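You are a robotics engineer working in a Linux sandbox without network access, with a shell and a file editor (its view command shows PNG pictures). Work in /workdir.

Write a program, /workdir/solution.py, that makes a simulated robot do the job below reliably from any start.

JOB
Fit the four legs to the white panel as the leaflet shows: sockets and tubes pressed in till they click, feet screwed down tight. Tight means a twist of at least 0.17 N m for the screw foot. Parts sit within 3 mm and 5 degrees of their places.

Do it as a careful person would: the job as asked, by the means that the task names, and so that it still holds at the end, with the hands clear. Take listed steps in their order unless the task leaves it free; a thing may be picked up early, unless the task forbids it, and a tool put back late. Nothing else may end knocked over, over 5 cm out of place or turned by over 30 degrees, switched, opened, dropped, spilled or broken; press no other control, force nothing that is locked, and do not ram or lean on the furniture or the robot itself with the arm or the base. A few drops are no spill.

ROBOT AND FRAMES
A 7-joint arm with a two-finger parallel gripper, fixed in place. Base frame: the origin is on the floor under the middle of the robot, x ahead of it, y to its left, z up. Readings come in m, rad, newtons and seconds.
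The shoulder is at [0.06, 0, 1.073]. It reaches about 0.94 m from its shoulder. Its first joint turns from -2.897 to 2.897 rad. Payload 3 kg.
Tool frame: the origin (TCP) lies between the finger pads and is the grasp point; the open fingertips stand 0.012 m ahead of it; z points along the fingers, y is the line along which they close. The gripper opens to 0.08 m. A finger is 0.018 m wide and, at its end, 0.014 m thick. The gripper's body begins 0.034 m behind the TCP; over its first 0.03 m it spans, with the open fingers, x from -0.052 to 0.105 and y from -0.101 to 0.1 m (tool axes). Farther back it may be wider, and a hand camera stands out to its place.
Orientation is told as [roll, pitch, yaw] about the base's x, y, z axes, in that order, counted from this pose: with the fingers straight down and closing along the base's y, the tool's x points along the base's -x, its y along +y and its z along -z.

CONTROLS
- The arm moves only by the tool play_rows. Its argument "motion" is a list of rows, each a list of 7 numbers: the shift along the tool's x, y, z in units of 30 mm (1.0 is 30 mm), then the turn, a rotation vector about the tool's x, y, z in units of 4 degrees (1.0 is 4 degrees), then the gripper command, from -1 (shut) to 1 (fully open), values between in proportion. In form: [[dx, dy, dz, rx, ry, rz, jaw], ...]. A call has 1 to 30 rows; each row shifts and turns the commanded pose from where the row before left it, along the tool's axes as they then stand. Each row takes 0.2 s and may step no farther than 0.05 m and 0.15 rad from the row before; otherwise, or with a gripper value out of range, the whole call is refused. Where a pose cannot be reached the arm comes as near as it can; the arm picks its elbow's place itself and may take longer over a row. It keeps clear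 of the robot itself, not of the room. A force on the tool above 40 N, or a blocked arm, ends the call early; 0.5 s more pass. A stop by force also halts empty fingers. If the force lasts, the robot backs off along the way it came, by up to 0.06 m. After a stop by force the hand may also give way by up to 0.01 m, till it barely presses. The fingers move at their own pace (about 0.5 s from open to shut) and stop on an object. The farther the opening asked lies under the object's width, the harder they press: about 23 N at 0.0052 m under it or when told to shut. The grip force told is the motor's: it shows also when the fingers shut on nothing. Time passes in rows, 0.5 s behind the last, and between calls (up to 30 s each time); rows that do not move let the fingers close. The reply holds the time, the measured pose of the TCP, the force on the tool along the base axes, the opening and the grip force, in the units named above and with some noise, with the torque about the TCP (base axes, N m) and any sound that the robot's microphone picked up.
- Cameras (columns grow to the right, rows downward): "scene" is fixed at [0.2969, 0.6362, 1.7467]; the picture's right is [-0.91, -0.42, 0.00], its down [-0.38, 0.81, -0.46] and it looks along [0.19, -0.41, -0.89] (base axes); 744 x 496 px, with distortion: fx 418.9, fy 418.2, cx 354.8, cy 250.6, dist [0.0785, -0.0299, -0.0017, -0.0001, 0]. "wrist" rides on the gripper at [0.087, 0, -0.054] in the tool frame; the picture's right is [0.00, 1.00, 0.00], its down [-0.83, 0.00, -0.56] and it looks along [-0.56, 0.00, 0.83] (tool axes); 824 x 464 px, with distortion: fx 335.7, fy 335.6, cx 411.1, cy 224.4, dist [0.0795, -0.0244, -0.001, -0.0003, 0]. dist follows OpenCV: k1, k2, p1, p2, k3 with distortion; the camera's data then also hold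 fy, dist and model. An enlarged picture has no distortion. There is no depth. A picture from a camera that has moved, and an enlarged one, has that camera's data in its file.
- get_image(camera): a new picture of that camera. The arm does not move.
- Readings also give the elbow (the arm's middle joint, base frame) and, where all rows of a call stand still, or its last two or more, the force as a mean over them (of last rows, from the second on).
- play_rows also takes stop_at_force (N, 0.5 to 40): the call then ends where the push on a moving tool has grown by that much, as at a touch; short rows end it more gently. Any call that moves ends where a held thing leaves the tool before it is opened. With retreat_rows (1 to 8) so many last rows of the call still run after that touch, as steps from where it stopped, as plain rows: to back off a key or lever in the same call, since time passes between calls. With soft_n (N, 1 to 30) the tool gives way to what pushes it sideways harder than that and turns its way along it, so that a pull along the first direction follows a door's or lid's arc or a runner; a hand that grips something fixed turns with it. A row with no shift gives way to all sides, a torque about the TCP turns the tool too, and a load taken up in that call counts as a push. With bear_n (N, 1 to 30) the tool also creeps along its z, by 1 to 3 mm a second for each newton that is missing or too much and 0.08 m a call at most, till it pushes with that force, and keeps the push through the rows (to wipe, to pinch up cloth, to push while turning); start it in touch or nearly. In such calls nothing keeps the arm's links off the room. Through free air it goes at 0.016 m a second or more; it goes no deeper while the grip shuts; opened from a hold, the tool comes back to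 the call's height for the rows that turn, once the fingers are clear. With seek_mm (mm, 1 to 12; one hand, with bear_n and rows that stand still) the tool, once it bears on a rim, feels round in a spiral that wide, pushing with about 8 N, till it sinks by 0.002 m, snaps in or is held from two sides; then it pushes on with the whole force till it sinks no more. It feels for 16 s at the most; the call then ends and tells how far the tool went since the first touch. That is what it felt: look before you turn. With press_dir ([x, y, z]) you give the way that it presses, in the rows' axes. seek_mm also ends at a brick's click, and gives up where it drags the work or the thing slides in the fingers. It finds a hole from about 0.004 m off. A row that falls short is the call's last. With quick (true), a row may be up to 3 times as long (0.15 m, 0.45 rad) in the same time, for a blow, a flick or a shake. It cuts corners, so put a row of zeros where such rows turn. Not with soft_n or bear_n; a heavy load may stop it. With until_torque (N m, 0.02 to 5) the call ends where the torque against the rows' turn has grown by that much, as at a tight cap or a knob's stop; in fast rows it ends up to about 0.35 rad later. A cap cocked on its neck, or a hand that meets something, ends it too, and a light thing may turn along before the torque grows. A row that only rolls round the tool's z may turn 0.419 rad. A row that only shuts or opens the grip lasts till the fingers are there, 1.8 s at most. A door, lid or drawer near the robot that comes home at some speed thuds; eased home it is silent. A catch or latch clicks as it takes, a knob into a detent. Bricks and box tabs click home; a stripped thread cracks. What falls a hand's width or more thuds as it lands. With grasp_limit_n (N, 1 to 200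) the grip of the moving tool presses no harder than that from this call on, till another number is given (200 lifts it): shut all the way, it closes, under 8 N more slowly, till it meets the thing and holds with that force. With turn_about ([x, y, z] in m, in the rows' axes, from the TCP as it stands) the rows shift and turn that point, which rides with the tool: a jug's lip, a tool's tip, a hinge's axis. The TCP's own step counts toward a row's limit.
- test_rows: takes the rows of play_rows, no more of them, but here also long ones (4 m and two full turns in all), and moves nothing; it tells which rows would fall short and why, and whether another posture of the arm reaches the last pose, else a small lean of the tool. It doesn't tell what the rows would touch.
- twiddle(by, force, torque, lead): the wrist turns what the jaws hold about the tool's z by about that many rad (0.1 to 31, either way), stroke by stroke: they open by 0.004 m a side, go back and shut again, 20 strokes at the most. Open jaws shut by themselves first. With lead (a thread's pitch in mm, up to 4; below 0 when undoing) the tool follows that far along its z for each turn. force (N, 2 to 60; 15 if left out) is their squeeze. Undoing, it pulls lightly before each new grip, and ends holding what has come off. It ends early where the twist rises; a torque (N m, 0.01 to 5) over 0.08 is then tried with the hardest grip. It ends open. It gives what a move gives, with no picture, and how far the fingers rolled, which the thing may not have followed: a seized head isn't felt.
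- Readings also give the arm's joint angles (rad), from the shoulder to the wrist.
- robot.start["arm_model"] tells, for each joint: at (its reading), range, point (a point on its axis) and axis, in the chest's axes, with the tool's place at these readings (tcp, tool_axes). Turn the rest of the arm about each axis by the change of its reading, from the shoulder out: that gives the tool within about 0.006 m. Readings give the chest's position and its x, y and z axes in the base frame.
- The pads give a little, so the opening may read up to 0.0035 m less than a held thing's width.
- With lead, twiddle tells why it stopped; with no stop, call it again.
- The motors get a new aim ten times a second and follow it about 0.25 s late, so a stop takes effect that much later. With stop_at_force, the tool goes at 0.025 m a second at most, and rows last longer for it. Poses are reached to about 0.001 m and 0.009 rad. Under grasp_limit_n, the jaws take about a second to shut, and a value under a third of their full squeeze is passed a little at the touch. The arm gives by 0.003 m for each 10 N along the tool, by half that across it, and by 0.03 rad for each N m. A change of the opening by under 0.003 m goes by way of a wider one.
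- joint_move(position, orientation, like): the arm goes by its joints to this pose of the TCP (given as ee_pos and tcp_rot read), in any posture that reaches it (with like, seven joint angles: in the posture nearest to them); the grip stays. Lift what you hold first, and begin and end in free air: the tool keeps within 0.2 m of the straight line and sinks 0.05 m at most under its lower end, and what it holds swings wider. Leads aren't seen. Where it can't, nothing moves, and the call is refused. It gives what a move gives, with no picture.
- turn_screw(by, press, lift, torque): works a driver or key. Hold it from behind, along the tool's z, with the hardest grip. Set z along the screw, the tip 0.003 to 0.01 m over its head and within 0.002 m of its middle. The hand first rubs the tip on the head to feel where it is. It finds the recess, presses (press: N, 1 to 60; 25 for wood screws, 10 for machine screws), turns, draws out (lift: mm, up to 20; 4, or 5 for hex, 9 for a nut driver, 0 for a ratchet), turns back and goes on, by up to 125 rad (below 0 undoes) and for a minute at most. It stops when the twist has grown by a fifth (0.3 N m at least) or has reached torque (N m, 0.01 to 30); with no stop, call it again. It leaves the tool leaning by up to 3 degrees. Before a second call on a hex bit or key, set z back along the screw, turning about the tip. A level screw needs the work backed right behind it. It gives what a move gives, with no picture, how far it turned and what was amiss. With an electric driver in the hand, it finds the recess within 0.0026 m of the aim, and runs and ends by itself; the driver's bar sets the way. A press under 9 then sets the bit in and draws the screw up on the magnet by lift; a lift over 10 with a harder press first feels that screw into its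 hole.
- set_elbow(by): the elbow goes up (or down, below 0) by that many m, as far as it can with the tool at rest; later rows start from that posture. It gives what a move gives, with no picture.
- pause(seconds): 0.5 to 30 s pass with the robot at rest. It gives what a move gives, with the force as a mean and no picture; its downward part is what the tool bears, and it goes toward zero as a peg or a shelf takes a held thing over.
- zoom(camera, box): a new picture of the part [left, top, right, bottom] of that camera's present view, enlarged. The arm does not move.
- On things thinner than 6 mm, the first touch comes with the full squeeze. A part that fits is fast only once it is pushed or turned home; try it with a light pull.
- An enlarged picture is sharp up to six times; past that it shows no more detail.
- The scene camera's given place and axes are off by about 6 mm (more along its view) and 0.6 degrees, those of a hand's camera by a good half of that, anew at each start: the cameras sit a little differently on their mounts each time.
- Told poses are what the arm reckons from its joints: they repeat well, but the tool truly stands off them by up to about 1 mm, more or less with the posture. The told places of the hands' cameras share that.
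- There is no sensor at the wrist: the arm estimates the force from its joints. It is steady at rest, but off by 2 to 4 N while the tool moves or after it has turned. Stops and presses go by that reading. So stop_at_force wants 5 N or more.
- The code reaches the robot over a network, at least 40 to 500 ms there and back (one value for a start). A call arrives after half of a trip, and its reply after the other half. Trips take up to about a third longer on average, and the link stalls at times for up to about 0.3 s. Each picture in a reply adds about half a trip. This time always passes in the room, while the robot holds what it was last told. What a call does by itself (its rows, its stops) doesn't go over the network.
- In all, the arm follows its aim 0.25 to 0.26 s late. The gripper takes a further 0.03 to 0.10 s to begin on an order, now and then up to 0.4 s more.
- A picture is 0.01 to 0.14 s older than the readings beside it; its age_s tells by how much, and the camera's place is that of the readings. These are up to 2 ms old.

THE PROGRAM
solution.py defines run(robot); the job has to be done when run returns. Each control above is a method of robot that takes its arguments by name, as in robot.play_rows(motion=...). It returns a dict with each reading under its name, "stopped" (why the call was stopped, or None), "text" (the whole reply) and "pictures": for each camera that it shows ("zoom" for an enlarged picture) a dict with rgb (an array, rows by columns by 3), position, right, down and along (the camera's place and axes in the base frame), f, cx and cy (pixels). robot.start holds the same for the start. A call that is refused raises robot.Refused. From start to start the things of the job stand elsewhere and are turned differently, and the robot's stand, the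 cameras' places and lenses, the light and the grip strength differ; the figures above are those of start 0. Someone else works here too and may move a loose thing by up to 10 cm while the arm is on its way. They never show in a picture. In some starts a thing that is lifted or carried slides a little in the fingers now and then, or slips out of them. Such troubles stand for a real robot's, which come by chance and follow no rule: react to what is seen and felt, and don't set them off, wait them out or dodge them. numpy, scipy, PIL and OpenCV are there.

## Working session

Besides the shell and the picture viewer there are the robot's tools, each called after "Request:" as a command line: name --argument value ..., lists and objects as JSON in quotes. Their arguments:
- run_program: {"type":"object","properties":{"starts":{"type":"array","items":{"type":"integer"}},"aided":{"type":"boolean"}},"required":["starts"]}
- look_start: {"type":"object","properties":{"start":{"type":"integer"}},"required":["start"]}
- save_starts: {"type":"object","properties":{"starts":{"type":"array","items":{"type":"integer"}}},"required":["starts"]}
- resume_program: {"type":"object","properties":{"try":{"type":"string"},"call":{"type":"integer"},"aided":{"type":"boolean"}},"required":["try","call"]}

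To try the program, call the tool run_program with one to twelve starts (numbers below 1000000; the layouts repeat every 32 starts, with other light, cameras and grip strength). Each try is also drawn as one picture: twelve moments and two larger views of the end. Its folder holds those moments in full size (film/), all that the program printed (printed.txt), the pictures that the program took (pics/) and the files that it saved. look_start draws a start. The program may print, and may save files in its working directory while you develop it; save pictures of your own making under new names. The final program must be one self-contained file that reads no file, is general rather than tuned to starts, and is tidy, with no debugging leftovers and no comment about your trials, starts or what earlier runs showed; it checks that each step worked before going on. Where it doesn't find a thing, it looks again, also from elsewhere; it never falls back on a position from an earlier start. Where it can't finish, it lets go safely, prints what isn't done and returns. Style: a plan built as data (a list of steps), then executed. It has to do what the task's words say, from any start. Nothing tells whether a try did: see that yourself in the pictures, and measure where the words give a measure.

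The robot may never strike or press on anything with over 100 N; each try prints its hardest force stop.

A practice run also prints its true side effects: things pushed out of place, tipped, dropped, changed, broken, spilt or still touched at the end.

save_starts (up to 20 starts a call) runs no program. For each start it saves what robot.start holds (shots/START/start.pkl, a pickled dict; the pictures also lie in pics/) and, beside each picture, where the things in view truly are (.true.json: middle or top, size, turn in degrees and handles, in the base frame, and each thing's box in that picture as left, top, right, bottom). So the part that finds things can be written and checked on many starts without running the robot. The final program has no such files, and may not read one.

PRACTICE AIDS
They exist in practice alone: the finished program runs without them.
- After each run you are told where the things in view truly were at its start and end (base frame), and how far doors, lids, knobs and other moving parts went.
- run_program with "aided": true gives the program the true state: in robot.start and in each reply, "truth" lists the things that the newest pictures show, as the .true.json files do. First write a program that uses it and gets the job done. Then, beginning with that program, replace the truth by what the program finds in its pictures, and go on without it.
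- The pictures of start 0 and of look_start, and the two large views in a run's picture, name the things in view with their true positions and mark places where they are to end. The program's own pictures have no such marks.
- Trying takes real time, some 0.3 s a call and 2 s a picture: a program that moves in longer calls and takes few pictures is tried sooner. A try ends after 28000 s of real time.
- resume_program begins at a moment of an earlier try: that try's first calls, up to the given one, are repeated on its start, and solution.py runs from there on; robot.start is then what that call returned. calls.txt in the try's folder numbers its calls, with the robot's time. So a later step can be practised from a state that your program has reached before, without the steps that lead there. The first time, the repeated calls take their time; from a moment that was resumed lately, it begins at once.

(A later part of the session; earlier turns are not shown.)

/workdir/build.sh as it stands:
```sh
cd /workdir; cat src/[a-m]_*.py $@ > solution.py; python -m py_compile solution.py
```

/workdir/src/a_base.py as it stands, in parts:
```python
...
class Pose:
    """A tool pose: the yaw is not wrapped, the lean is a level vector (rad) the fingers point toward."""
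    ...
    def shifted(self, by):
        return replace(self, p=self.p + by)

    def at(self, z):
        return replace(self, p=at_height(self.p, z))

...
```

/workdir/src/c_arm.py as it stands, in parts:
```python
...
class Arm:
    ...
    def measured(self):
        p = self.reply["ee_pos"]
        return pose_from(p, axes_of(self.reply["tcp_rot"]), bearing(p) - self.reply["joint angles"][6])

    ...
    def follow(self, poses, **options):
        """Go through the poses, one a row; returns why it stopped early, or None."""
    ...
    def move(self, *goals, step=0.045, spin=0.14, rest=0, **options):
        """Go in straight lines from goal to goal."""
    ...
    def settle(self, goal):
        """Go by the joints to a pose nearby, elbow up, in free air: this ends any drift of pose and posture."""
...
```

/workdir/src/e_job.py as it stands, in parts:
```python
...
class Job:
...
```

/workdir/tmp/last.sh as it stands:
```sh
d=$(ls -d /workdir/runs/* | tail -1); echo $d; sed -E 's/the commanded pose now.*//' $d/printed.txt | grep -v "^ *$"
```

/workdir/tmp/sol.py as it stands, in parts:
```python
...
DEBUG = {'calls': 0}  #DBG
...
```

```bash
cd /workdir && for r in runs/0[12]*_start1 runs/03[01]_start1; do if grep -q "like=" $r/solution.py; then echo "=== $r"; awk '/^def run\(robot\)/{buf=""} {buf=buf"\n"$0} END{print buf}' $r/solution.py | grep -c . ; fi; done; for r in 029 030 031; do echo "=== $r"; awk '/^def run\(robot\)/{buf=""} {buf=buf"\n"$0} END{print buf}' runs/${r}_start1/solution.py | head -40; sed -E 's/the commanded pose now.*//' runs/${r}_start1/printed.txt | grep -v "^ *$" | head -40 | cut -c1-200; done
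```

```text
=== runs/018_start1
17
=== runs/025_start1
22
=== runs/027_start1
39
=== runs/028_start1
20
=== runs/029_start1
21
=== runs/030_start1
17
=== runs/031_start1
16
=== 029

def run(robot):
    job, arm, leg = setup(robot)
    first = bearing(leg.p) + 2.2
    for sq in (1, 1, 1.5, 1.5, 2, 2):
        start = on_head(leg, first, leg.turned)
        arm.opening = 0.056
        if arm.aim.p[2] > start.p[2] + 0.02: job.travel(start.shifted(0.035 * UP))
        job.go(start, step=0.005, rest=2)
        log('sq', sq, 'at', (arm.p - start.p) * 1000, arm.sounds, truth(job, leg)[-3:])
        arm.grip(0, squeeze=sq, rows=5)
        log('  g', (arm.p - start.p) * 1000, arm.width, arm.reply['grip_force'], arm.sounds)
        for k in range(3):
            y = arm.aim.yaw
            stopped = arm.move(on_head(leg, y - 1, leg.turned + 1)); leg.turned += y - arm.aim.yaw
            log('  t', leg.turned, (arm.p - leg.p) * 1000, arm.width, arm.sounds, (stopped or '')[:60])
        arm.grip(0.056); log(truth(job, leg))
        if "pop" in job.heard():
            job.go(arm.aim.shifted(0.04 * UP))
            try: job.reseat(leg)
            except Failure as e: print(e)
    print(' ' * 3000)
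408.8 sq 1 at [-0.09 0.34 0.3 ] [] [('tube', -34.0, 0.851), ('cket', -90.0, 0.784), ('foot', -89.0, 0.876)]
411.4   g [-0.09 0.34 0.4 ] 0.0482 2.6 []
413.8   t 1 [ -0.3 0.1 112.9] 0.048 ['pop'] 
416.1   t 2 [ 0. -0.2 111.6] 0.0477 ['pop'] 
418.4   t 3 [ -0.4 0.3 111.1] 0.048 ['pop'] 
419.8 [('tube', -35.0, 0.852), ('cket', -91.0, 0.785), ('foot', 109.0, 0.876)]
421.0 reseat 0.004299
434.8   press -1 [-0.7 1.1 2.3] [-2.4 0.3 3. ] []
436.1   press 0 [-0.6 1.2 2.2] [-2.9 0.2 4.6] []
437.4   press 1 [-0.7 1.1 2.1] [-2.1 1.6 5.6] []
438.7   press 2 [-0.4 1.1 1.8] [-6. 0.3 8.2] []
440.1   press 3 [-0.3 1.1 1.8] [-5.7 1.2 10. ] []
the socket did not click
454.8 sq 1 at [ 0.01 -0.16 0.432] [] [('tube', -34.0, 0.852), ('cket', -90.0, 0.785), ('foot', 110.0, 0.876)]
457.6   g [ 0.11 -0.16 0.532] 0.0488 2.4 []
460.0   t 4 [ 0. -0.6 111.1] 0.0488 [] 
462.4   t 5 [ 0. -0.1 110.5] 0.0488 [] 
464.7   t 6 [ -0.4 0.4 109.7] 0.0488 [] 
466.0 [('tube', -35.0, 0.852), ('cket', -91.0, 0.785), ('foot', -60.0, 0.875)]
471.9 sq 1.5 at [-0.39 -0.26 -0.435] [] [('tube', -35.0, 0.852), ('cket', -91.0, 0.785), ('foot', -60.0, 0.875)]
474.6   g [-0.39 -0.26 -0.435] 0.0484 2.6 []
477.4   t 7 [ 0.1 -0.4 108.7] 0.0477 [] 
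479.7   t 8 [ -0.3 0.1 107.8] 0.0477 [] 
482.1   t 9 [ -0.4 0.4 107.5] 0.0477 [] 
483.6 [('tube', -35.0, 0.852), ('cket', -91.0, 0.785), ('foot', 138.0, 0.873)]
489.5 sq 1.5 at [-0.3 0.1 -1.6] [] [('tube', -35.0, 0.852), ('cket', -91.0, 0.785), ('foot', 138.0, 0.873)]
492.1   g [-0.3 0.2 -1.7] 0.0488 2.5 []
494.5   t 10 [ -0.2 -0.7 106.4] 0.0488 [] 
496.8   t 11 [ 0. 0.3 105.6] 0.0488 [] 
499.2   t 12 [ -0.4 0.1 105.2] 0.0488 [] 
500.7 [('tube', -35.0, 0.852), ('cket', -91.0, 0.785), ('foot', -32.0, 0.872)]
506.6 sq 2 at [ 0.2 -0.6 -2.6] [] [('tube', -35.0, 0.852), ('cket', -91.0, 0.785), ('foot', -32.0, 0.872)]
509.4   g [ 0.1 -0.6 -2.6] 0.0486 2.3 []
511.8   t 13 [ -0.2 -0.1 103.8] 0.0484 [] 
514.1   t 14 [ -0.3 -0.2 102.8] 0.0477 [] 
516.4   t 15 [ -0.2 0.1 102.4] 0.0477 [] 
518.0 [('tube', -35.0, 0.852), ('cket', -91.0, 0.785), ('foot', 168.0, 0.871)]
523.9 sq 2 at [ 0.2 0.2 -4. ] [] [('tube', -35.0, 0.852), ('cket', -91.0, 0.785), ('foot', 168.0, 0.871)]
526.5   g [ 0.2 0.2 -3.9] 0.0488 2 []
528.9   t 16 [ -0.2 -0.2 101.4] 0.0488 [] 
=== 030

def run(robot):
    job, arm, leg = setup(robot)
    first = bearing(leg.p) + 3.2
    top = 0.876
    arm.opening = 0.022
    pose = lambda yaw, z: Pose(at_height(leg.p, z + 0.013), yaw)
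    job.travel(pose(first, top + 0.03))
    for k in range(7):
        job.go(pose(first, top + 0.004), step=0.005)
        job.go(pose(first - 0.3, top + 0.001), pose(first - 0.6, top + 0.0003), spin=0.1)
        new = max(top - 0.0016, 0.867)
        job.go(pose(first - 4.8, new), rest=0); job.go(arm.aim, rest=2)
        f, p = arm.force, arm.p
        job.go(arm.aim.shifted(0.004 * UP), rest=2)
        log('stroke', new, (p - leg.p) * 1000, 'tip %.4f' % (p[2] - 0.013), f - arm.force, arm.sounds, truth(job, leg))
        top = new
    print(' ' * 3000)
421.3 stroke 0.8744 [ -0.1 -0.1 130.6] tip 0.8756 [-0.4 -0.3 5.3] [] [('tube', -34.0, 0.851), ('cket', -90.0, 0.784), ('foot', -153.0, 0.876)]
441.3 stroke 0.8728 [ 0.2 -0.5 128.8] tip 0.8738 [-2. -1.1 7.8] ['pop'] [('tube', -34.0, 0.851), ('cket', -91.0, 0.784), ('foot', -11.0, 0.874)]
461.4 stroke 0.8712 [ -0.1 -0.6 126.5] tip 0.8715 [-2.5 -0.5 7.1] ['pop'] [('tube', -35.0, 0.851), ('cket', -91.0, 0.784), ('foot', 105.0, 0.872)]
481.6 stroke 0.8696 [ -0.2 -0.4 124.5] tip 0.8695 [-2.7 -0.3 7.9] ['pop'] [('tube', -35.0, 0.851), ('cket', -91.0, 0.784), ('foot', -147.0, 0.87)]
501.6 stroke 0.868 [ 0.3 -0.5 122.5] tip 0.8675 [-2.4 -1.7 7.6] ['pop'] [('tube', -34.0, 0.851), ('cket', -91.0, 0.784), ('foot', -38.0, 0.868)]
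521.5 stroke 0.867 [ 0.2 0.1 122. ] tip 0.8670 [-1.4 -0.4 8.5] ['pop'] [('tube', -35.0, 0.851), ('cket', -91.0, 0.784), ('foot', -83.0, 0.867)]
541.5 stroke 0.867 [ 0.2 -0.1 122. ] tip 0.8670 [-0.1 -0.1 8.1] ['pop'] [('tube', -35.0, 0.851), ('cket', -91.0, 0.784), ('foot', -87.0, 0.867)]
=== 031

def run(robot):
    job, arm, leg = setup(robot)
    first = bearing(leg.p) + 3.2
    top = 0.876
    arm.opening = 0.022
    pose = lambda yaw, z: Pose(at_height(leg.p, z + 0.013), yaw)
    job.travel(pose(first, top + 0.03))
    for k in range(7):
        job.go(pose(first, top + 0.004), step=0.005); t0 = arm.reply['t']; e = (arm.p - arm.aim.p) * 1000
        new = max(top - 0.0016, 0.8665)
        job.go(pose(first - 0.3, top + 0.001), pose(first - 0.6, top + 0.0003), pose(first - 4.8, new), rest=2)
        f, p = arm.force, arm.p; t1 = arm.reply['t']
        job.go(arm.aim.shifted(0.004 * UP), rest=2)
        log('stroke', t1 - t0, e, new, (p - leg.p) * 1000, 'tip %.4f' % (p[2] - 0.013), f - arm.force, arm.sounds, truth(job, leg))
        top = new
    print(' ' * 3000)
420.5 stroke 9.1 [-0.09 -0.26 0.6 ] 0.8744 [ -0.1 0.3 130.8] tip 0.8758 [-0.7 -0.4 4.2] [] [('tube', -34.0, 0.851), ('cket', -90.0, 0.784), ('foot', -131.0, 0.876)]
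439.7 stroke 9.1 [ 0.11 -0.86 0. ] 0.8728 [ 0.1 -0.6 129.4] tip 0.8744 [-0.9 0.1 6. ] ['pop'] [('tube', -35.0, 0.851), ('cket', -91.0, 0.784), ('foot', 78.0, 0.875)]
458.9 stroke 9.1 [ 0.11 -0.76 0. ] 0.8712 [ -0.6 -0.1 127.7] tip 0.8727 [-0.7 0.7 6.1] ['pop'] [('tube', -35.0, 0.851), ('cket', -91.0, 0.784), ('foot', -112.0, 0.873)]
478.3 stroke 9 [-0.19 0.24 0.2 ] 0.8696 [ -0.3 0.2 126.2] tip 0.8712 [ 0.2 -0.2 3.3] ['pop'] [('tube', -35.0, 0.851), ('cket', -91.0, 0.784), ('foot', 53.0, 0.871)]
497.5 stroke 9 [ 0.31 -0.66 -0.2 ] 0.868 [ 0.2 -0.1 124.5] tip 0.8695 [-0.1 -0.5 3.2] ['pop'] [('tube', -35.0, 0.851), ('cket', -91.0, 0.784), ('foot', -134.0, 0.87)]
516.7 stroke 9.1 [0.11 0.64 0.2 ] 0.8665 [ -0.2 0.3 123.2] tip 0.8682 [0. 0.6 3. ] ['pop'] [('tube', -35.0, 0.851), ('cket', -91.0, 0.784), ('foot', 44.0, 0.868)]
536.0 stroke 9.2 [-0.59 0.94 -0.6 ] 0.8665 [ 0.1 -0.4 122.4] tip 0.8674 [0.7 0.6 3.2] ['pop'] [('tube', -35.0, 0.851), ('cket', -91.0, 0.784), ('foot', -51.0, 0.868)]
```

```bash
cd /workdir && for r in 015 016 017 018 019 020 021 022 023 024 025; do echo "=== $r"; awk '/^def run\(robot\)/{buf=""} {buf=buf"\n"$0} END{print buf}' runs/${r}_start1/solution.py | head -30 | cut -c1-200; sed -E 's/the commanded pose now.*//' runs/${r}_start1/printed.txt | grep -v "^ *$" | head -14 | cut -c1-190; done | head -330
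```

```text
=== 015

def run(robot):
    a,truth,rel,still=setup(robot)
    X,Y=0.516,-0.078
    a.grip(0.05,n=2,grasp_limit_n=200)
    a.move([X,Y,0.88],down(0)); a.grip(0); truth()
    a.move([X,Y,0.865],down(0))
    for k in range(8):
        r=rel([0,0,-1.5])
        if 'heard' in r: break
    truth()
    a.move([X,Y,0.9],down(0)); truth()
    if 'heard' not in r:
        R=down(0,-0.8)
        a.move([X+0.1,Y,0.9],R)
        a.move([X+0.05,Y,0.80],R)
        a.move([X+0.03,Y+0.02,0.80],R,stop_at_force=8)
        robot.zoom(camera='scene',box=[280,220,430,320])
    print(' '*3000)
play grip t: 60.2 | p: [0.5161 -0.0769 0.8502] | r: [0.0 0.0 -0.004] | F: [-1.8 0.5 0.1] | mean force: [-1.79 0.27 0.26] | moment: [-0.14 -0.14 0.08] | width: 0.0504 | g: 0.0
play ->0.8800 t: 61.1 | p: [0.5159 -0.0789 0.8794] | r: [0.0 0.0 0.006] | F: [-0.1 1.2 -0.8] | moment: [-0.16 -0.01 0.0] | width: 0.0504 | g: 0.0
play grip t: 62.3 | p: [0.5161 -0.079 0.8792] | r: [0.0 0.0 0.006] | F: [0.2 0.6 -0.4] | mean force: [0.12 0.68 -0.26] | moment: [-0.08 0.01 0.02] | width: 0.0 | g: 14.6
[('leg socket', [0.516, -0.078, 0.766], 180.0, 0, [0.748, 0.784]), ('leg tube', [0.516, -0.078, 0.807], -145.0, 0, [0.763, 0.851])]
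play ->0.8650 t: 63.5 | p: [0.5155 -0.0774 0.8655] | r: [0.0 0.0 -0.005] | F: [0.2 0.7 0.2] | moment: [-0.01 0.1 0.08] | width: 0.0 | g: 14.7
play [0, 0, -1.5] t: 64.5 | p: [0.5155 -0.0772 0.8644] | r: [0.0 0.0 -0.005] | F: [-0.2 0.7 0.8] | moment: [-0.07 0.04 0.08] | width: 0.0 | g: 14.0
play [0, 0, -1.5] t: 65.4 | p: [0.5156 -0.0771 0.864] | r: [0.0 0.0 -0.005] | F: [-0.9 0.0 3.8] | moment: [0.0 0.03 0.02] | width: 0.0 | g: 14.2
play [0, 0, -1.5] t: 66.3 | p: [0.5158 -0.0772 0.864] | r: [0.002 0.0 -0.005] | F: [-3.4 0.3 9.2] | moment: [0.01 0.05 0.01] | width: 0.0 | g: 14.6
play [0, 0, -1.5] t: 67.3 | p: [0.5159 -0.0772 0.864] | r: [0.002 0.0 -0.005] | F: [-4.0 0.7 11.6] | moment: [0.0 0.07 0.03] | width: 0.0 | g: 14.8
play [0, 0, -1.5] t: 68.2 | p: [0.5165 -0.0773 0.864] | r: [0.002 0.0 -0.005] | F: [-6.4 1.1 16.7] | moment: [-0.04 0.11 0.01] | width: 0.0 | g: 14.4
play [0, 0, -1.5] t: 69.1 | p: [0.5168 -0.0774 0.864] | r: [0.002 0.0 -0.005] | F: [-6.7 1.8 19.3] | moment: [-0.04 0.17 0.0] | width: 0.0 | g: 14.7
play [0, 0, -1.5] t: 70.0 | p: [0.5166 -0.0775 0.8639] | r: [0.002 -0.004 -0.005] | F: [-6.1 2.5 23.7] | moment: [-0.02 0.16 0.02] | width: 0.0 | g: 14.6
play [0, 0, -1.5] t: 71.0 | p: [0.5167 -0.0774 0.8639] | r: [0.0 -0.002 -0.005] | F: [-7.5 1.1 26.7] | moment: [-0.01 0.2 0.01] | width: 0.0 | g: 14.7
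[('leg socket', [0.516, -0.078, 0.766], 180.0, 0, [0.748, 0.784]), ('leg tube', [0.516, -0.078, 0.807], -145.0, 0, [0.763, 0.851])]
=== 016

def run(robot):
    a,truth,rel,still=setup(robot)
    X,Y=0.516,-0.078
    a.move([X+0.07,Y+0.02,0.83]); a.move([X+0.07,Y+0.02,0.95])
    R=down(0.785,0.5); u=np.array([0.707,0.707,0]); C=np.array([X,Y,0])
    a.move(C-u*0.06+[0,0,0.95],R)
    a.move(C-u*0.05+[0,0,0.80],R)
    a.move(C-u*0.036+[0,0,0.782],R,stop_at_force=6)
    for k in range(10):
        r=rel([0,0,-1.5])
        if 'heard' in r or r['wrist_force'][2]>20: break
    truth()
    robot.zoom(camera='scene',box=[280,220,430,320])
    robot.get_image(camera='wrist')
    print(' '*3000)
play ->0.8300 t: 79.2 | p: [0.5852 -0.0585 0.8295] | r: [-0.002 0.796 -0.002] | F: [0.2 -0.3 -1.3] | moment: [0.1 -0.02 0.03] | width: 0.0 | g: 14.8
play ->0.9500 t: 80.5 | p: [0.5865 -0.0568 0.9506] | r: [-0.002 0.792 -0.002] | F: [-1.0 0.2 -0.9] | moment: [0.13 -0.11 -0.02] | width: 0.0 | g: 15.1
play ->0.9500 t: 83.5 | p: [0.4737 -0.1205 0.9507] | r: [-0.002 -0.497 0.785] | F: [1.0 -1.3 -2.7] | moment: [0.39 -0.34 0.23] | width: 0.0 | g: 14.7
play ->0.8000 t: 85.0 | p: [0.4801 -0.1141 0.799] | r: [-0.002 -0.497 0.787] | F: [1.8 -0.9 -2.2] | moment: [0.27 -0.18 0.2] | width: 0.0 | g: 14.3
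play ->0.7820 t: 86.7 | p: [0.4903 -0.1029 0.7832] | r: [0.005 -0.506 0.784] | F: [0.0 -0.7 -0.1] | moment: [-0.02 -0.01 0.09] | width: 0.0 | g: 15.0
play [0, 0, -1.5] t: 87.6 | p: [0.49 -0.1028 0.7814] | r: [0.005 -0.506 0.784] | F: [-0.2 -0.1 0.3] | moment: [-0.1 0.01 0.03] | width: 0.0 | g: 14.9
play [0, 0, -1.5] t: 88.5 | p: [0.49 -0.1029 0.7802] | r: [0.005 -0.506 0.784] | F: [-1.3 0.1 -0.6] | moment: [-0.11 -0.12 0.02] | width: 0.0 | g: 14.6
play [0, 0, -1.5] t: 89.5 | p: [0.4899 -0.1032 0.7784] | r: [0.005 -0.506 0.784] | F: [-0.5 -0.3 -0.6] | moment: [-0.1 -0.05 0.13] | width: 0.0 | g: 14.9
play [0, 0, -1.5] t: 90.4 | p: [0.49 -0.1027 0.7775] | r: [0.005 -0.506 0.784] | F: [0.1 -0.4 -1.3] | moment: [-0.04 0.0 0.16] | width: 0.0 | g: 14.7
play [0, 0, -1.5] t: 91.3 | p: [0.4898 -0.1035 0.776] | r: [0.005 -0.508 0.783] | F: [0.3 -0.8 0.3] | moment: [-0.03 0.02 0.19] | width: 0.0 | g: 14.8
play [0, 0, -1.5] t: 92.2 | p: [0.4895 -0.1038 0.776] | r: [0.005 -0.508 0.782] | F: [-2.0 -1.9 5.2] | moment: [0.03 0.0 0.2] | width: 0.0 | g: 15.1 | heard: snap
[('leg socket', [0.516, -0.078, 0.766], -180.0, 0, [0.748, 0.784]), ('leg tube', [0.516, -0.078, 0.807], -145.0, 0, [0.763, 0.851])]
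=== 017

def run(robot):
    a,truth,rel,still=setup(robot)
    a.jaw=0.031/0.04-1
    for k in range(6):
        r=rel([0,0,-1.2])
        if 'heard' in r: break
    else:
      for k in range(20):
        r=rel([0,0.4,0])
        if 'heard' in r: break
    truth()
    print(' '*3000)
play [0, 0, -1.2] t: 51.4 | p: [0.5164 -0.0785 0.8479] | r: [0.004 0.0 -0.005] | F: [-2.0 1.2 6.6] | moment: [-0.06 0.01 0.07] | width: 0.0308 | g: 0.3
play [0, 0, -1.2] t: 52.3 | p: [0.5165 -0.0785 0.8479] | r: [0.004 0.0 -0.005] | F: [-3.4 1.4 8.7] | moment: [-0.01 -0.02 0.07] | width: 0.0308 | g: 0.1
play [0, 0, -1.2] t: 53.2 | p: [0.5165 -0.0786 0.8479] | r: [0.005 0.0 -0.005] | F: [-4.2 1.6 11.1] | moment: [-0.06 0.02 0.09] | width: 0.0308 | g: 0.3
play [0, 0, -1.2] t: 54.1 | p: [0.5166 -0.0785 0.8477] | r: [0.005 0.0 -0.005] | F: [-6.1 1.5 16.4] | moment: [0.07 0.06 0.09] | width: 0.0308 | g: 0.3 | heard: pop
[('leg socket', [0.516, -0.078, 0.766], 180.0, 0, [0.748, 0.784]), ('leg tube', [0.516, -0.078, 0.807], -145.0, 0, [0.763, 0.851])]
=== 018

def run(robot):
    a,truth,rel,still=setup(robot)
    K=Kin(robot.start)
    def show(t,r): a.last=r; print(t,r['t'],r['ee_pos'],r['tcp_rot'],r['joint angles'],r['wrist_force'],r['moment'][2],r['stopped'] or '')
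    a.move([0.516,-0.078,0.87],down(0))
    for k in range(6): show('roll',robot.play_rows(motion=[[0,0,0,0,0,4,1]]))
    for k in range(4): show('rollT',robot.play_rows(motion=[[0,0,0,0,0,-4,1]],until_torque=1))
    for k in range(4): show('rollS',robot.play_rows(motion=[[0,0,0,0,0,-4,1]],soft_n=10))
    for k in range(6): show('stepS',robot.play_rows(motion=[[0,0.01,0,0,0,0,1]],soft_n=10))
    q=K.ik(np.array([0.516,-0.078,0.87]),down(0),a.last['joint angles'])
    def jm(t,q):
        p,R,_=K.fk(q); show(t,robot.joint_move(position=list(p),orientation=list(rpy(R)),like=list(q)))
    print(np.round(q,3))
    for k in range(5): jm('jroll',q); q[6]+=0.3
    for k in range(6):
        q=K.ik(np.array([0.516,-0.078+0.0002*k,0.87]),down(0),q); jm('jstep',q)
    print(' '*3000)
play ->0.8700 t: 3.4 | p: [0.5164 -0.0787 0.8706] | r: [0.004 0.0 0.002] | F: [1.2 1.3 -0.8] | moment: [-0.36 0.29 -0.16] | width: 0.0801 | g: 0.0
roll 4.4 [0.5166, -0.0782, 0.8703] [0.0, -0.002, -0.284] [0.504, 0.157, -0.648, 2.522, 0.197, 0.499, -0.028] [0.0, 0.8, -0.8] -0.03 
roll 5.3 [0.5167, -0.0782, 0.8704] [0.002, -0.002, -0.564] [0.534, 0.161, -0.677, 2.522, 0.209, 0.501, 0.244] [0.3, 1.1, 0.0] -0.04 
roll 6.3 [0.5162, -0.0783, 0.8703] [0.002, -0.002, -0.838] [0.625, 0.173, -0.763, 2.522, 0.251, 0.504, 0.487] [0.5, 1.5, -1.1] -0.11 
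roll 7.2 [0.5162, -0.0785, 0.8704] [0.003, -0.002, -1.124] [0.661, 0.18, -0.798, 2.522, 0.269, 0.506, 0.761] [0.2, 2.3, -2.5] -0.22 
roll 8.1 [0.5165, -0.0782, 0.8703] [0.002, -0.002, -1.401] [0.7, 0.188, -0.833, 2.52, 0.288, 0.51, 1.026] [-0.3, 3.4, -1.5] -0.25 
roll 9.1 [0.5164, -0.0785, 0.8704] [0.004, 0.0, -1.677] [0.74, 0.197, -0.869, 2.519, 0.311, 0.513, 1.285] [-0.1, 1.8, -1.9] -0.07 
rollT 10.0 [0.5164, -0.0785, 0.8702] [0.002, -0.002, -1.391] [0.686, 0.185, -0.819, 2.52, 0.279, 0.508, 1.021] [0.7, 0.8, -0.1] -0.09 
rollT 10.9 [0.5165, -0.0785, 0.8704] [0.002, -0.001, -1.112] [0.634, 0.175, -0.771, 2.522, 0.255, 0.504, 0.757] [0.2, -1.8, 0.7] 0.1 
rollT 11.9 [0.5165, -0.0784, 0.8703] [0.001, -0.002, -0.837] [0.586, 0.168, -0.726, 2.522, 0.234, 0.503, 0.499] [0.6, -0.4, -0.3] 0.04 
rollT 12.8 [0.5165, -0.0783, 0.8702] [0.002, -0.002, -0.553] [0.539, 0.161, -0.682, 2.522, 0.215, 0.501, 0.23] [-0.6, 0.2, 1.6] -0.05 
rollS 13.7 [0.5164, -0.0783, 0.8701] [0.001, -0.002, -0.274] [0.496, 0.155, -0.639, 2.522, 0.197, 0.501, -0.038] [-0.7, -0.2, -1.3] 0.01 
rollS 14.7 [0.5165, -0.0781, 0.8702] [0.002, -0.002, 0.007] [0.454, 0.152, -0.599, 2.524, 0.18, 0.499, -0.307] [-0.2, 0.1, 1.3] 0.11 
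rollS 15.6 [0.5165, -0.0784, 0.8703] [0.0, -0.002, 0.283] [0.412, 0.147, -0.56, 2.524, 0.166, 0.499, -0.572] [0.7, -1.6, -0.2] 0.04 
=== 019

def run(robot):
    np.set_printoptions(precision=1,suppress=True,linewidth=200)
    P=np.array([0.516,-0.078,0.87]); R=down(0)
    r=robot.joint_move(position=list(P),orientation=[0,0,0]); print(r['ee_pos'],r['tcp_rot'],r['joint angles'])
    def play(rows,**kw):
        nonlocal P,R
        r=robot.play_rows(motion=[[float(x) for x in (*np.array(w[:3])/30,*np.array(w[3:])/np.radians(4),1)] for w in rows],**kw)
        for w in rows:
            P=P+R@np.array(w[:3])/1000; R=R@Rot.from_rotvec(w[3:]).as_matrix()
        return np.r_[np.array(r['ee_pos'])-P,Rot.from_matrix(rot_of(r)@R.T).as_rotvec()]*1000
    Z=[0]*6
    g=np.random.default_rng(0)
    V={'plain':lambda d,s:[[*d,0,0,0]],
       'zeros':lambda d,s:[[*d,0,0,0]]+[Z]*6,
       'wig':lambda d,s:[[*d,0,0,0],[0,0,0,0,0,.1],[0,0,0,0,0,-.1]],
       'slowroll':lambda d,s:[[*d,0,0,0]]+[[0,0,0,0,0,.03*s]]*5,
       'roll':lambda d,s:[[*d,0,0,0]]+[[0,0,0,0,0,.2*s]]*2,
       }
    for k,f in V.items():
        E=np.array([play(f(g.normal(0,3,3),(-1)**i)) for i in range(8)])
        print(k,'mean',E.mean(0),'std',np.round(E.std(0),2).tolist())
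    print('tiny y'); print(np.array([play([[0,0.15,0,0,0,0]]) for i in range(20)]).T)
    print('still'); print(np.array([play([Z]) for i in range(5)]).T)
    print('tiny roll'); print(np.array([play([[0,0,0,0,0,0.003]]) for i in range(12)]).T)
    print('small roll'); print(np.array([play([[0,0,0.025,0,0,0.05]]) for i in range(20)]).T)
[0.5157, -0.0784, 0.8694] [0.002, -0.002, 0.0] [-0.164, 0.124, -0.007, 2.529, 0.005, 0.489, -0.175]
plain mean [-0.1 -0.1 -0.  -0.  -1.7 -0.5] std [0.35, 0.25, 0.28, 0.0, 0.66, 0.87]
zeros mean [-0.1 -0.1 -0.   0.  -2.   0. ] std [0.29, 0.13, 0.26, 0.0, 0.0, 0.0]
wig mean [ 0.1 -0.2 -0.3 -0.  -2.1 -0.4] std [0.22, 0.27, 0.2, 0.0, 0.33, 2.34]
slowroll mean [ 0.2 -0.2 -0.3  0.   0.9  1. ] std [0.19, 0.28, 0.13, 0.1, 0.92, 2.18]
roll mean [ 0.3 -0.3 -0.4  2.1  1.  -0.1] std [0.24, 0.29, 0.28, 1.45, 1.27, 3.18]
tiny y
[[ 0.2  0.2  0.2  0.2  0.8  0.7  0.7  0.7  0.1 -0.  -0.  -0.  -0.  -0.   0.8  0.6  0.6  0.6  0.6  0.6]
 [-0.6 -0.8 -0.9 -1.1 -0.2 -0.4 -0.6 -0.7 -0.6 -0.9 -1.  -1.2 -1.3 -1.5 -0.9 -1.2 -1.3 -1.5 -1.6 -1.8]
 [-0.3 -0.4 -0.4 -0.4 -0.4 -0.5 -0.5 -0.5 -0.2 -0.3 -0.3 -0.3 -0.3 -0.3 -0.3 -0.4 -0.4 -0.4 -0.4 -0.4]
 [ 0.   0.   0.   0.   0.   0.   0.   0.   0.   0.   0.   0.   0.   0.   0.   0.   0.   0.   0.   0. ]
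 [ 0.   0.   0.   0.   0.   0.   0.   0.   0.   0.   0.   0.   0.   0.   0.   0.   0.   0.   0.   0. ]
 [ 2.   2.   2.   2.   2.   2.   2.   2.   2.   2.   2.   2.   2.   2.   2.   2.   2.   2.   2.   2. ]]
still
=== 020

def run(robot):
    e=Ex(robot)
    e.play('up',[[0,0,-20,0]]); e.jm([0.516,-0.078,0.90],0); e.play('dn',[[0,0,5,-0.3]]*5); e.truth()
    for k in range(8):
        e.w=0.0495; e.play('near',[Z]*2)
        e.w=0; r=e.play('grip',[Z]*3,grasp_limit_n=3)
        for j in range(3):
            if 'heard' in r: break
            r=e.play('roll',[[0,0,0.1,0.2]]*5)
        e.truth()
        if 'heard' in r: break
        e.w=0.056; e.play('open',[Z]); e.play('back',[[0,0,0,-0.375]]*8)
    print(' '*3000)
up 74.1 [0.5149, -0.0786, 0.8936] [0.002, -0.009, 0.0] F [1.3, -0.4, -2.3] Mz -0.11 0.0559 0.0  
jm 75.1 [0.5159, -0.0776, 0.9] [-0.002, 0.003, 0.0] F [1.0, 0.3, -2.7] Mz -0.09 0.0559 0.1  
Traceback (most recent call last):
  File "solution.py", line 65, in run
    e.play('up',[[0,0,-20,0]]); e.jm([0.516,-0.078,0.90],0); e.play('dn',[[0,0,5,-0.3]]*5); e.truth()
                                                             ~~~~~~^^^^^^^^^^^^^^^^^^^^^^^
  File "solution.py", line 57, in play
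    return s.show(t,s.robot.play_rows(motion=[[float(x) for x in (*np.array(w[:3])/30,0,0,w[3]/np.radians(4),s.w/0.04-1)] for w in rows],**kw))
                    ~~~~~~~~~~~~~~~~~^^^^^^^^^^^^^^^^^^^^^^^^^^^^^^^^^^^^^^^^^^^^^^^^^^^^^^^^^^^^^^^^^^^^^^^^^^^^^^^^^^^^^^^^^^^^^^^^^^^^^^^^^
=== 021

def run(robot):
    e=Ex(robot)
    e.play('up',[[0,0,-20,0]]); e.jm([0.516,-0.078,0.90],0); e.play('dn',[[0,0,5,0]]*5+[[0,0,0,-0.3]]*5); e.truth()
    for k in range(8):
        e.w=0.0495; e.play('near',[Z]*2)
        e.w=0; r=e.play('grip',[Z]*3,grasp_limit_n=3)
        for j in range(3):
            if 'heard' in r: break
            r=e.play('roll',[[0,0,0.07,0.143]]*7)
        e.truth()
        if 'heard' in r: break
        e.w=0.056; e.play('open',[Z]); e.play('back',[[0,0,0,-0.375]]*8)
    print(' '*3000)
up 74.1 [0.5149, -0.0786, 0.8936] [0.002, -0.009, 0.0] F [1.3, -0.4, -2.3] Mz -0.11 0.0559 0.0  
jm 75.1 [0.5159, -0.0776, 0.9] [-0.002, 0.003, 0.0] F [1.0, 0.3, -2.7] Mz -0.09 0.0559 0.1  
dn 77.9 [0.5164, -0.0785, 0.8757] [0.003, 0.002, 1.502] F [0.5, -2.8, 0.0] Mz -0.03 0.0559 0.0  
[('foot', [0.516, -0.078, 0.86], -67.0, 0), ('cket', [0.516, -0.078, 0.766], 180.0, 0), ('tube', [0.516, -0.078, 0.807], -145.0, 0)]
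near 79.5 [0.5162, -0.0781, 0.875] [0.006, 0.002, 1.499] F [0.14, -2.84, -0.22] Mz -0.02 0.0499 0.0  
grip 81.1 [0.5162, -0.0781, 0.875] [0.004, 0.002, 1.499] F [0.32, -2.72, -0.24] Mz -0.04 0.0488 2.5  
roll 83.2 [0.5159, -0.078, 0.8746] [0.0, 0.0, 0.502] F [2.5, -1.1, -0.8] Mz -0.03 0.0488 2.5  
roll 85.3 [0.516, -0.0776, 0.8742] [0.0, -0.001, -0.499] F [0.9, 0.2, -0.5] Mz -0.08 0.0488 2.9  
roll 87.5 [0.5163, -0.0774, 0.8733] [0.004, -0.003, -1.501] F [1.3, 2.5, -2.3] Mz -0.17 0.0488 2.4  
[('foot', [0.516, -0.078, 0.859], 122.0, 0), ('cket', [0.516, -0.078, 0.766], 180.0, 0), ('tube', [0.516, -0.078, 0.807], -145.0, 0)]
open 89.4 [0.516, -0.0786, 0.8732] [-0.004, 0.002, -1.501] F [0.18, 2.46, -2.87] Mz -0.12 0.0561 0.1  
back 91.8 [0.5159, -0.0781, 0.8726] [0.0, 0.0, 1.508] F [1.6, -3.0, 0.1] Mz -0.04 0.0561 0.1  
near 93.1 [0.5159, -0.078, 0.8726] [0.0, 0.0, 1.501] F [2.07, -2.69, 0.14] Mz 0.01 0.0491 0.1  
grip 94.8 [0.516, -0.078, 0.8726] [0.002, 0.0, 1.501] F [2.14, -2.74, 0.2] Mz 0.02 0.0486 2.5  
=== 022

def run(robot):
    e=Ex(robot)
    def truth():
        r=robot.get_image(camera='wrist')
        print([(t['name'][-4:],t['yaw'],t['foot_top_z']) for t in r['truth'] if np.hypot(t['centre'][0]-.516,t['centre'][1]+.078)<0.04])
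    def mz(): return round(float(np.mean([robot.pause(seconds=0.5)['moment'][2] for k in range(4)])),3)
    e.w=0.056; e.play('open',[Z],grasp_limit_n=200)
    e.play('up',[[0,0,-20,0]]); e.jm([0.516,-0.078,0.897],1.5); e.play('dn',[[0,0,5,0]]*5); truth()
    for k in range(9):
        e.w=0; r=e.play('grip',[Z]*2)
        r=e.play('roll',[[0,0,0.07,0.143]]*21,until_torque=0.25)
        m=mz(); truth()
        e.w=0.056; robot.play_rows(motion=[[0,0,0,0,0,0,0.4]]); print('twist',m,mz())
        if r['stopped']: break
        e.play('back',[[0,0,0,-0.375]]*8)
    print(' '*3000)
open 101.8 [0.5149, -0.0782, 0.8722] [0.004, -0.002, -0.686] F [1.57, 1.18, -2.12] Mz -0.14 0.0563 0.2  
up 102.8 [0.5148, -0.0783, 0.8919] [0.004, -0.002, -0.684] F [1.0, 1.4, -1.2] Mz -0.11 0.0563 0.1  
jm 106.5 [0.516, -0.0779, 0.8974] [0.003, 0.0, 1.501] F [1.1, -2.7, 0.2] Mz -0.01 0.0563 0.0  
dn 108.2 [0.5165, -0.078, 0.8723] [0.003, 0.0, 1.499] F [1.4, -2.4, 1.0] Mz -0.01 0.0563 0.1  
[('foot', 6.0, [0.842, 0.874]), ('cket', 179.0, [0.748, 0.784]), ('tube', -146.0, [0.763, 0.851])]
grip 109.9 [0.5164, -0.078, 0.8724] [0.003, 0.0, 1.499] F [1.43, -2.34, 1.27] Mz -0.03 0.0473 21.3  
roll 115.2 [0.516, -0.0779, 0.8709] [0.003, 0.002, -1.506] F [-0.9, 5.5, -0.4] Mz -0.05 0.0473 21.2  
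[('foot', -166.0, [0.84, 0.872]), ('cket', 179.0, [0.748, 0.784]), ('tube', -146.0, [0.763, 0.851])]
twist -0.062 -0.085
back 129.1 [0.5156, -0.078, 0.8698] [0.0, 0.0, 1.505] F [-0.4, 0.2, -0.5] Mz 0.09 0.0563 0.1  
grip 130.4 [0.5156, -0.0779, 0.8699] [0.0, 0.0, 1.497] F [-0.16, 0.7, 0.05] Mz 0.07 0.0473 20.7  
roll 135.3 [0.5165, -0.0778, 0.8682] [0.005, 0.0, -1.504] F [-0.9, 5.5, -1.3] Mz -0.05 0.0473 21.1  
[('foot', 22.0, [0.839, 0.871]), ('cket', 179.0, [0.748, 0.784]), ('tube', -146.0, [0.763, 0.851])]
twist -0.048 -0.17
=== 023

def run(robot):
    e=Ex(robot)
    def truth():
        r=robot.get_image(camera='wrist')
        print([(t['name'][-4:],t['yaw'],t['foot_top_z']) for t in r['truth'] if np.hypot(t['centre'][0]-.516,t['centre'][1]+.078)<0.04])
    e.w=0; r=e.play('grip',[Z]*2)
    e.play('undo',[[0,0,0,-0.1]]*4); truth()
    for k in range(22):
        r=robot.play_rows(motion=[[0,0,0,0,0,0.04/np.radians(4),-1]]); print((r['tcp_rot'][2],r['moment'][2],r['width'],r.get('heard','')),end=' ')
        if 'heard' in r: break
    truth()
    e.w=0.08; e.play('open',[Z]);e.play('up',[[0,0,-40,0]]*3)
    sc=robot.get_image(camera='scene')['pictures']['scene']
    Q=sc['position']+0.8*sc['along']+0.05*sc['down']
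    for R in (np.stack([-sc['right'],sc['along'],sc['down']],1),np.stack([sc['along'],sc['right'],sc['down']],1)):
        if np.linalg.det(R)<0: R[:,1]*=-1
        r=robot.joint_move(position=list(Q),orientation=list(rpy(R))); print(r['ee_pos'],r['tcp_rot'])
        P=Q-0.1*R[:,2]; u=project(sc,P); h=0.15*sc['f']/0.8; w=h*1.5
        robot.zoom(camera='scene',box=[int(u[0]-w),int(u[1]-h),int(u[0]+w),int(u[1]+h)])
    print(' '*3000)
grip 207.4 [0.5163, -0.0779, 0.8631] [0.002, -0.003, -0.22] F [0.53, 3.03, -0.5] Mz -0.11 0.0473 20.6  
undo 209.0 [0.5163, -0.0779, 0.8633] [0.0, -0.003, 0.18] F [-1.0, 2.8, -0.6] Mz -0.1 0.0473 20.8  
[('foot', -39.0, [0.835, 0.867]), ('cket', -179.0, [0.748, 0.784]), ('tube', -144.0, [0.763, 0.851])]
(0.139, 0.03, 0.0473, '') (0.103, 0.01, 0.0473, '') (0.059, -0.01, 0.0473, '') (0.023, -0.05, 0.0473, '') (-0.014, 0.01, 0.0473, '') (-0.054, 0.05, 0.0473, '') (-0.09, 0.05, 0.0473, '') (-0.
open 231.3 [0.5164, -0.0775, 0.8632] [0.002, -0.004, -0.698] F [0.14, 3.24, -1.69] Mz -0.1 0.0801 0.1  
up 232.6 [0.5155, -0.0779, 0.983] [0.0, -0.005, -0.698] F [-1.0, 4.2, -2.8] Mz -0.1 0.0801 0.1  
[0.4379, -0.2167, 0.9283] [-0.624, 0.0, -0.529]
[0.4384, -0.2164, 0.929] [0.005, -0.616, -2.105]
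=== 024

def run(robot):
    e=Ex(robot); e.w=0.08
    def truth():
        r=robot.get_image(camera='wrist')
        print([(t['name'][-4:],t['yaw'],t['foot_top_z']) for t in r['truth'] if np.hypot(t['centre'][0]-.516,t['centre'][1]+.078)<0.04])
    R=down(0.785,0.3); u=np.array([0.707,0.707,0]); C=np.array([0.516,-0.078,0.762])
    P=C-u*0.032-R@[0,0.047,0.012]
    e.show('jm',robot.joint_move(position=list(P-0.17*R[:,2]),orientation=list(rpy(R))))
    e.play('in',[[0,0,20,0]]*8)
    e.play('in',[[0,0,2,0]]*7,stop_at_force=7); truth()
    e.play('out',[[0,0,-20,0]]*8)
    e.w=0.056
    e.jm([0.516,-0.078,0.893],0.0); e.play('dn',[[0,0,5,0]]*6+[[0,0,0,0.03],[0,0,0,-0.03]])
    e.w=0.05; e.play('near',[Z]*2)
    e.w=0; r=e.play('grip',[Z]*3,grasp_limit_n=3); r=e.play('grip',[Z]*3,grasp_limit_n=12)
    e.play('undo',[[0,0,0,-0.05]]*8); truth()
    for k in range(14):
        r=e.play('t',[[0,0,0,0.04]])
        if 'heard' in r: break
    truth()
    print(' '*3000)
jm 243.9 [0.4884, -0.172, 0.9359] [-0.004, -0.3, 0.786] F [0.1, 1.6, -0.8] Mz -0.08 0.0801 0.1  
in 246.2 [0.5219, -0.138, 0.783] [-0.002, -0.3, 0.784] F [-0.1, 1.8, -1.1] Mz -0.08 0.0801 0.0  
in 248.1 [0.5234, -0.1373, 0.7758] [-0.002, -0.3, 0.784] F [0.4, -0.9, -0.1] Mz 0.09 0.0801 0.0 snap stopped in row 6: the force on the tool changed by as much as was asked; the commanded po
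[('foot', -68.0, [0.835, 0.867]), ('cket', 179.0, [0.748, 0.784]), ('tube', -146.0, [0.763, 0.851])]
out 250.9 [0.4899, -0.1701, 0.9285] [-0.004, -0.298, 0.784] F [1.9, 0.1, 0.9] Mz -0.06 0.0801 0.0  
jm 253.4 [0.5158, -0.0777, 0.8928] [0.002, 0.002, 0.0] F [-0.2, 0.5, -1.2] Mz -0.05 0.0801 0.0  
dn 255.7 [0.5158, -0.0783, 0.8633] [0.0, 0.004, 0.0] F [0.9, 0.7, 0.2] Mz 0.01 0.0561 0.1  
near 257.0 [0.5157, -0.0783, 0.8633] [0.0, 0.004, 0.0] F [0.77, 0.77, 0.34] Mz -0.01 0.0499 0.1  
grip 259.1 [0.5157, -0.078, 0.8634] [0.0, 0.004, 0.0] F [0.74, 1.09, 0.23] Mz -0.02 0.0484 2.5  
grip 260.4 [0.5157, -0.078, 0.8634] [0.0, 0.004, 0.0] F [0.69, 0.93, 0.08] Mz -0.04 0.048 12.1  
undo 262.7 [0.5158, -0.078, 0.8636] [0.0, 0.003, 0.394] F [-0.9, 1.4, 3.1] Mz -0.17 0.0471 12.2  
[('foot', -52.0, [0.835, 0.867]), ('cket', 179.0, [0.748, 0.784]), ('tube', -146.0, [0.763, 0.851])]
t 264.0 [0.5158, -0.078, 0.8636] [0.0, 0.003, 0.372] F [-1.2, 0.8, 3.6] Mz 0.2 0.0471 12.4  
t 264.9 [0.5158, -0.0779, 0.8635] [-0.001, 0.005, 0.335] F [-0.7, 0.6, 3.6] Mz 0.25 0.0471 12.4  
=== 025

def run(robot):
    e=Ex(robot); e.w=0.058
    print(list(robot.start))
    e.play('open',[Z]*2)
    k=Kin(robot.start)
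    q=np.array(e.last['joint angles']); print(q)
    P=np.array([0.516,-0.078,0.863])
    def go(P,yaw,q,off):
        q=k.ik(P+off,down(yaw),q)
        r=robot.joint_move(position=list(P),orientation=[0,0,yaw],like=[float(x) for x in q]); e.show('jm',r)
        print('   err',np.round((np.array(r['ee_pos'])-P)*1000,2),'dq',np.round(np.array(r['joint angles'])-q,3))
        return q,np.array(r['ee_pos'])-P
    off=np.zeros(3)
    for i in range(3):
        q,er=go(P,0,q,off); off-=er
```

```bash
cd /workdir && sed -n 14,40p runs/018_start1/printed.txt | cut -c1-160; cat runs/025_start1/printed.txt | grep -v "^ *$" | cut -c1-150 | head -40; cat > tmp/e.py <<'EOF'
def run(robot):
    job = Job(robot); DEBUG['job'] = job; arm = job.arm
    P = Pose(np.array([0.676, 0.178, 0.87]), 0.3)
    arm.move(P.at(1.0), P); arm.settle(P); arm.move(P, rest=3)
    def series(name, poses, **kw):
        E = []
        for g in poses:
            arm.follow([g], **kw); m = arm.measured()
            E.append(np.r_[(m.p - P.p) * 1e4, (m.yaw - g.yaw) * 1000, np.array(arm.reply['joint angles']) * 1000])
        E = np.array(E); E[:, 4:] -= E[0, 4:]
        print(name)
        for n, row in zip('x y z yaw q1 q2 q3 q4 q5 q6 q7'.split(), E.T.round().astype(int)):
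            if n in ('x', 'y', 'z', 'yaw', 'q1', 'q3'): print(n, *row)
    series('y', [P.shifted(np.array([0, 0.0001 * k, 0])) for k in list(range(1, 21)) + list(range(19, -1, -1))])
    series('roll.02', [replace(P, yaw=0.3 - 0.02 * k) for k in range(1, 31)])
    series('roll.1', [replace(P, yaw=-0.3 + 0.1 * k) for k in range(1, 31)])
    series('rollsoft', [replace(P, yaw=2.7 - 0.1 * k) for k in range(1, 25)], soft_n=30)
    series('ysoft', [P.shifted(np.array([0, 0.0001 * k, 0])) for k in list(range(1, 21))], soft_n=30)
    print(' ' * 3000)
EOF
bash build.sh src/x_screw.py tmp/e.py
```

```text
rollS 15.6 [0.5165, -0.0784, 0.8703] [0.0, -0.002, 0.283] [0.412, 0.147, -0.56, 2.524, 0.166, 0.499, -0.572] [0.7, -1.6, -0.2] 0.04 
rollS 16.5 [0.5165, -0.0787, 0.8704] [0.0, 0.0, 0.562] [0.374, 0.143, -0.524, 2.524, 0.152, 0.499, -0.841] [-0.3, 0.3, 1.1] 0.03 
stepS 17.4 [0.5157, -0.078, 0.8705] [0.0, -0.002, 0.557] [0.375, 0.141, -0.525, 2.527, 0.15, 0.497, -0.834] [0.4, -0.3, 0.1] -0.03 
stepS 18.4 [0.5158, -0.0781, 0.8705] [0.0, -0.002, 0.557] [0.375, 0.141, -0.525, 2.525, 0.15, 0.497, -0.834] [0.0, -0.2, -0.3] 0.0 
stepS 19.3 [0.5158, -0.0781, 0.8705] [0.0, -0.002, 0.557] [0.375, 0.141, -0.525, 2.525, 0.15, 0.497, -0.834] [0.1, 0.2, -0.1] 0.01 
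stepS 20.2 [0.5163, -0.0771, 0.8702] [0.0, 0.0, 0.557] [0.375, 0.141, -0.524, 2.525, 0.15, 0.497, -0.833] [-0.4, 0.0, -0.3] -0.02 
stepS 21.2 [0.5153, -0.0766, 0.8704] [0.0, -0.002, 0.557] [0.377, 0.14, -0.524, 2.529, 0.148, 0.496, -0.831] [-0.1, 0.2, 0.2] -0.02 
stepS 22.1 [0.5154, -0.0766, 0.8704] [0.0, -0.002, 0.557] [0.377, 0.14, -0.524, 2.529, 0.148, 0.497, -0.831] [0.0, -0.1, -0.1] -0.01 
[ 0.437  0.149 -0.584  2.524  0.171  0.499 -0.292]
jroll 23.8 [0.5157, -0.0781, 0.8704] [0.0, -0.002, -0.003] [0.426, 0.145, -0.574, 2.527, 0.168, 0.496, -0.286] [0.8, 0.6, -0.9] -0.01 
jroll 25.1 [0.5159, -0.078, 0.8706] [0.002, -0.004, -0.302] [0.456, 0.148, -0.602, 2.527, 0.176, 0.496, 0.005] [0.8, 1.2, -1.5] -0.07 
jroll 26.4 [0.5158, -0.0781, 0.87] [0.0, -0.004, -0.602] [0.421, 0.147, -0.567, 2.527, 0.164, 0.494, 0.316] [-0.5, 1.5, -1.4] -0.07 
jroll 27.8 [0.5158, -0.0782, 0.8701] [0.002, -0.002, -0.899] [0.452, 0.148, -0.597, 2.527, 0.175, 0.496, 0.604] [0.2, 1.9, -2.0] -0.09 
jroll 29.1 [0.516, -0.0781, 0.8699] [0.0, -0.003, -1.199] [0.483, 0.154, -0.628, 2.525, 0.185, 0.496, 0.899] [0.6, 2.1, -2.5] -0.1 
jstep 31.6 [0.5163, -0.0779, 0.87] [0.0, 0.005, 0.003] [0.319, 0.14, -0.471, 2.522, 0.129, 0.503, -0.265] [-0.4, -0.1, -0.8] -0.08 
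jstep 32.5 [0.5162, -0.078, 0.87] [0.0, 0.005, 0.002] [0.319, 0.14, -0.471, 2.522, 0.129, 0.503, -0.264] [-0.3, -0.3, -0.8] -0.09 
jstep 33.5 [0.5162, -0.078, 0.87] [0.0, 0.005, 0.002] [0.319, 0.14, -0.471, 2.522, 0.129, 0.503, -0.264] [-0.4, -0.2, -0.9] -0.09 
jstep 34.4 [0.5162, -0.078, 0.87] [0.0, 0.005, 0.002] [0.319, 0.14, -0.471, 2.522, 0.129, 0.503, -0.264] [-0.2, -0.2, -1.0] -0.08 
jstep 35.4 [0.5167, -0.0771, 0.8699] [0.0, 0.005, 0.002] [0.321, 0.141, -0.469, 2.52, 0.129, 0.504, -0.26] [-0.6, -0.2, -1.3] -0.06 
jstep 36.3 [0.5166, -0.0771, 0.8699] [0.0, 0.005, 0.002] [0.319, 0.141, -0.469, 2.52, 0.129, 0.504, -0.262] [-0.8, -0.6, -1.3] -0.08 
                                                                                                                                                                
['stopped', 'text', 't', 'ee_pos', 'tcp_rot', 'wrist_force', 'moment', 'width', 'grip_force', 'joint angles', 'elbow', "joints allow a turn about the 
open 278.4 [0.5167, -0.0779, 0.8634] [0.0, 0.0, -0.161] F [0.16, 0.55, 0.28] Mz 0.02 0.0583 0.1  
[-1.107  0.236  0.887  2.512 -0.38   0.511  0.264]
jm 279.6 [0.5158, -0.078, 0.8634] [0.0, 0.0, 0.0] F [-0.5, 1.2, 1.2] Mz 0.03 0.0583 0.1  
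   err [-0.2  0.   0.4] dq [ 0.006 -0.002 -0.006  0.001  0.006  0.    -0.005]
jm 280.5 [0.516, -0.078, 0.8633] [0.0, 0.0, 0.0] F [-0.8, 1.1, 0.3] Mz 0.06 0.0583 0.0  
   err [0.  0.  0.3] dq [ 0.004 -0.004 -0.003  0.001  0.009  0.001 -0.005]
jm 281.5 [0.516, -0.0779, 0.8633] [0.0, 0.0, 0.0] F [-1.0, 1.1, 0.5] Mz 0.06 0.0583 0.0  
   err [0.  0.1 0.3] dq [ 0.003 -0.005 -0.002  0.001  0.01   0.001 -0.006]
jm 282.4 [0.516, -0.0779, 0.8633] [0.0, 0.0, 0.0] F [-1.0, 1.0, 0.4] Mz 0.04 0.0583 0.1  
   err [-0.2  0.1  0.3] dq [ 0.001 -0.006 -0.     0.002  0.012  0.001 -0.008]
jm 283.4 [0.516, -0.0779, 0.8633] [0.0, 0.0, 0.0] F [-1.1, 0.9, 0.2] Mz 0.03 0.0583 0.1  
   err [-0.4  0.1  0.3] dq [ 0.001 -0.007  0.     0.002  0.013  0.001 -0.008]
jm 284.3 [0.516, -0.0779, 0.8633] [0.0, 0.0, 0.0] F [-1.0, 1.0, 0.1] Mz 0.05 0.0583 0.0  
   err [-0.4 -0.1  0.3] dq [ 0.    -0.007 -0.     0.002  0.013  0.001 -0.009]
jm 285.2 [0.516, -0.0779, 0.8633] [0.0, 0.0, 0.0] F [-1.0, 0.6, 0.1] Mz 0.04 0.0583 0.1  
   err [0.  0.1 0.3] dq [ 0.002 -0.006 -0.001  0.001  0.012  0.001 -0.007]
jm 287.2 [0.5154, -0.0785, 0.8636] [0.001, 0.0, 0.998] F [0.5, -0.4, 1.0] Mz -0.02 0.0583 0.0  
   err [-0.6 -0.5  0.6] dq [-0.03   0.022  0.028 -0.003 -0.028  0.019  0.018]
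jm 289.2 [0.5159, -0.0779, 0.8624] [0.003, 0.0, 2.004] F [1.5, -0.3, 1.8] Mz -0.02 0.0583 0.0  
   err [-0.1  0.1 -0.6] dq [ 0.002 -0.005  0.    -0.001  0.007  0.001 -0.007]
jm 293.3 [0.5156, -0.0783, 0.863] [0.0, 0.004, -1.0] F [0.3, 3.1, -1.4] Mz -0.04 0.0583 0.0 pop 
   err [-0.4 -0.3  0. ] dq [-0.224 -1.805  0.347 -0.009  2.387  0.105  4.709]
jm 298.9 [0.5158, -0.0781, 0.8633] [0.002, 0.003, -2.999] F [0.9, -2.3, 3.0] Mz 0.16 0.0583 0.0  
   err [-0.2 -0.1  0.3] dq [ 1.364 -1.042 -1.341  0.124  1.33  -0.754  5.46 ]
jm 303.1 [0.5157, -0.0783, 0.8625] [0.004, -0.003, 0.001] F [-0.3, 0.4, 0.4] Mz -0.09 0.0583 0.0  
   err [-0.3 -0.3 -0.5] dq [-0.162 -2.182  0.242  0.009  2.639 -0.123  4.606]
```

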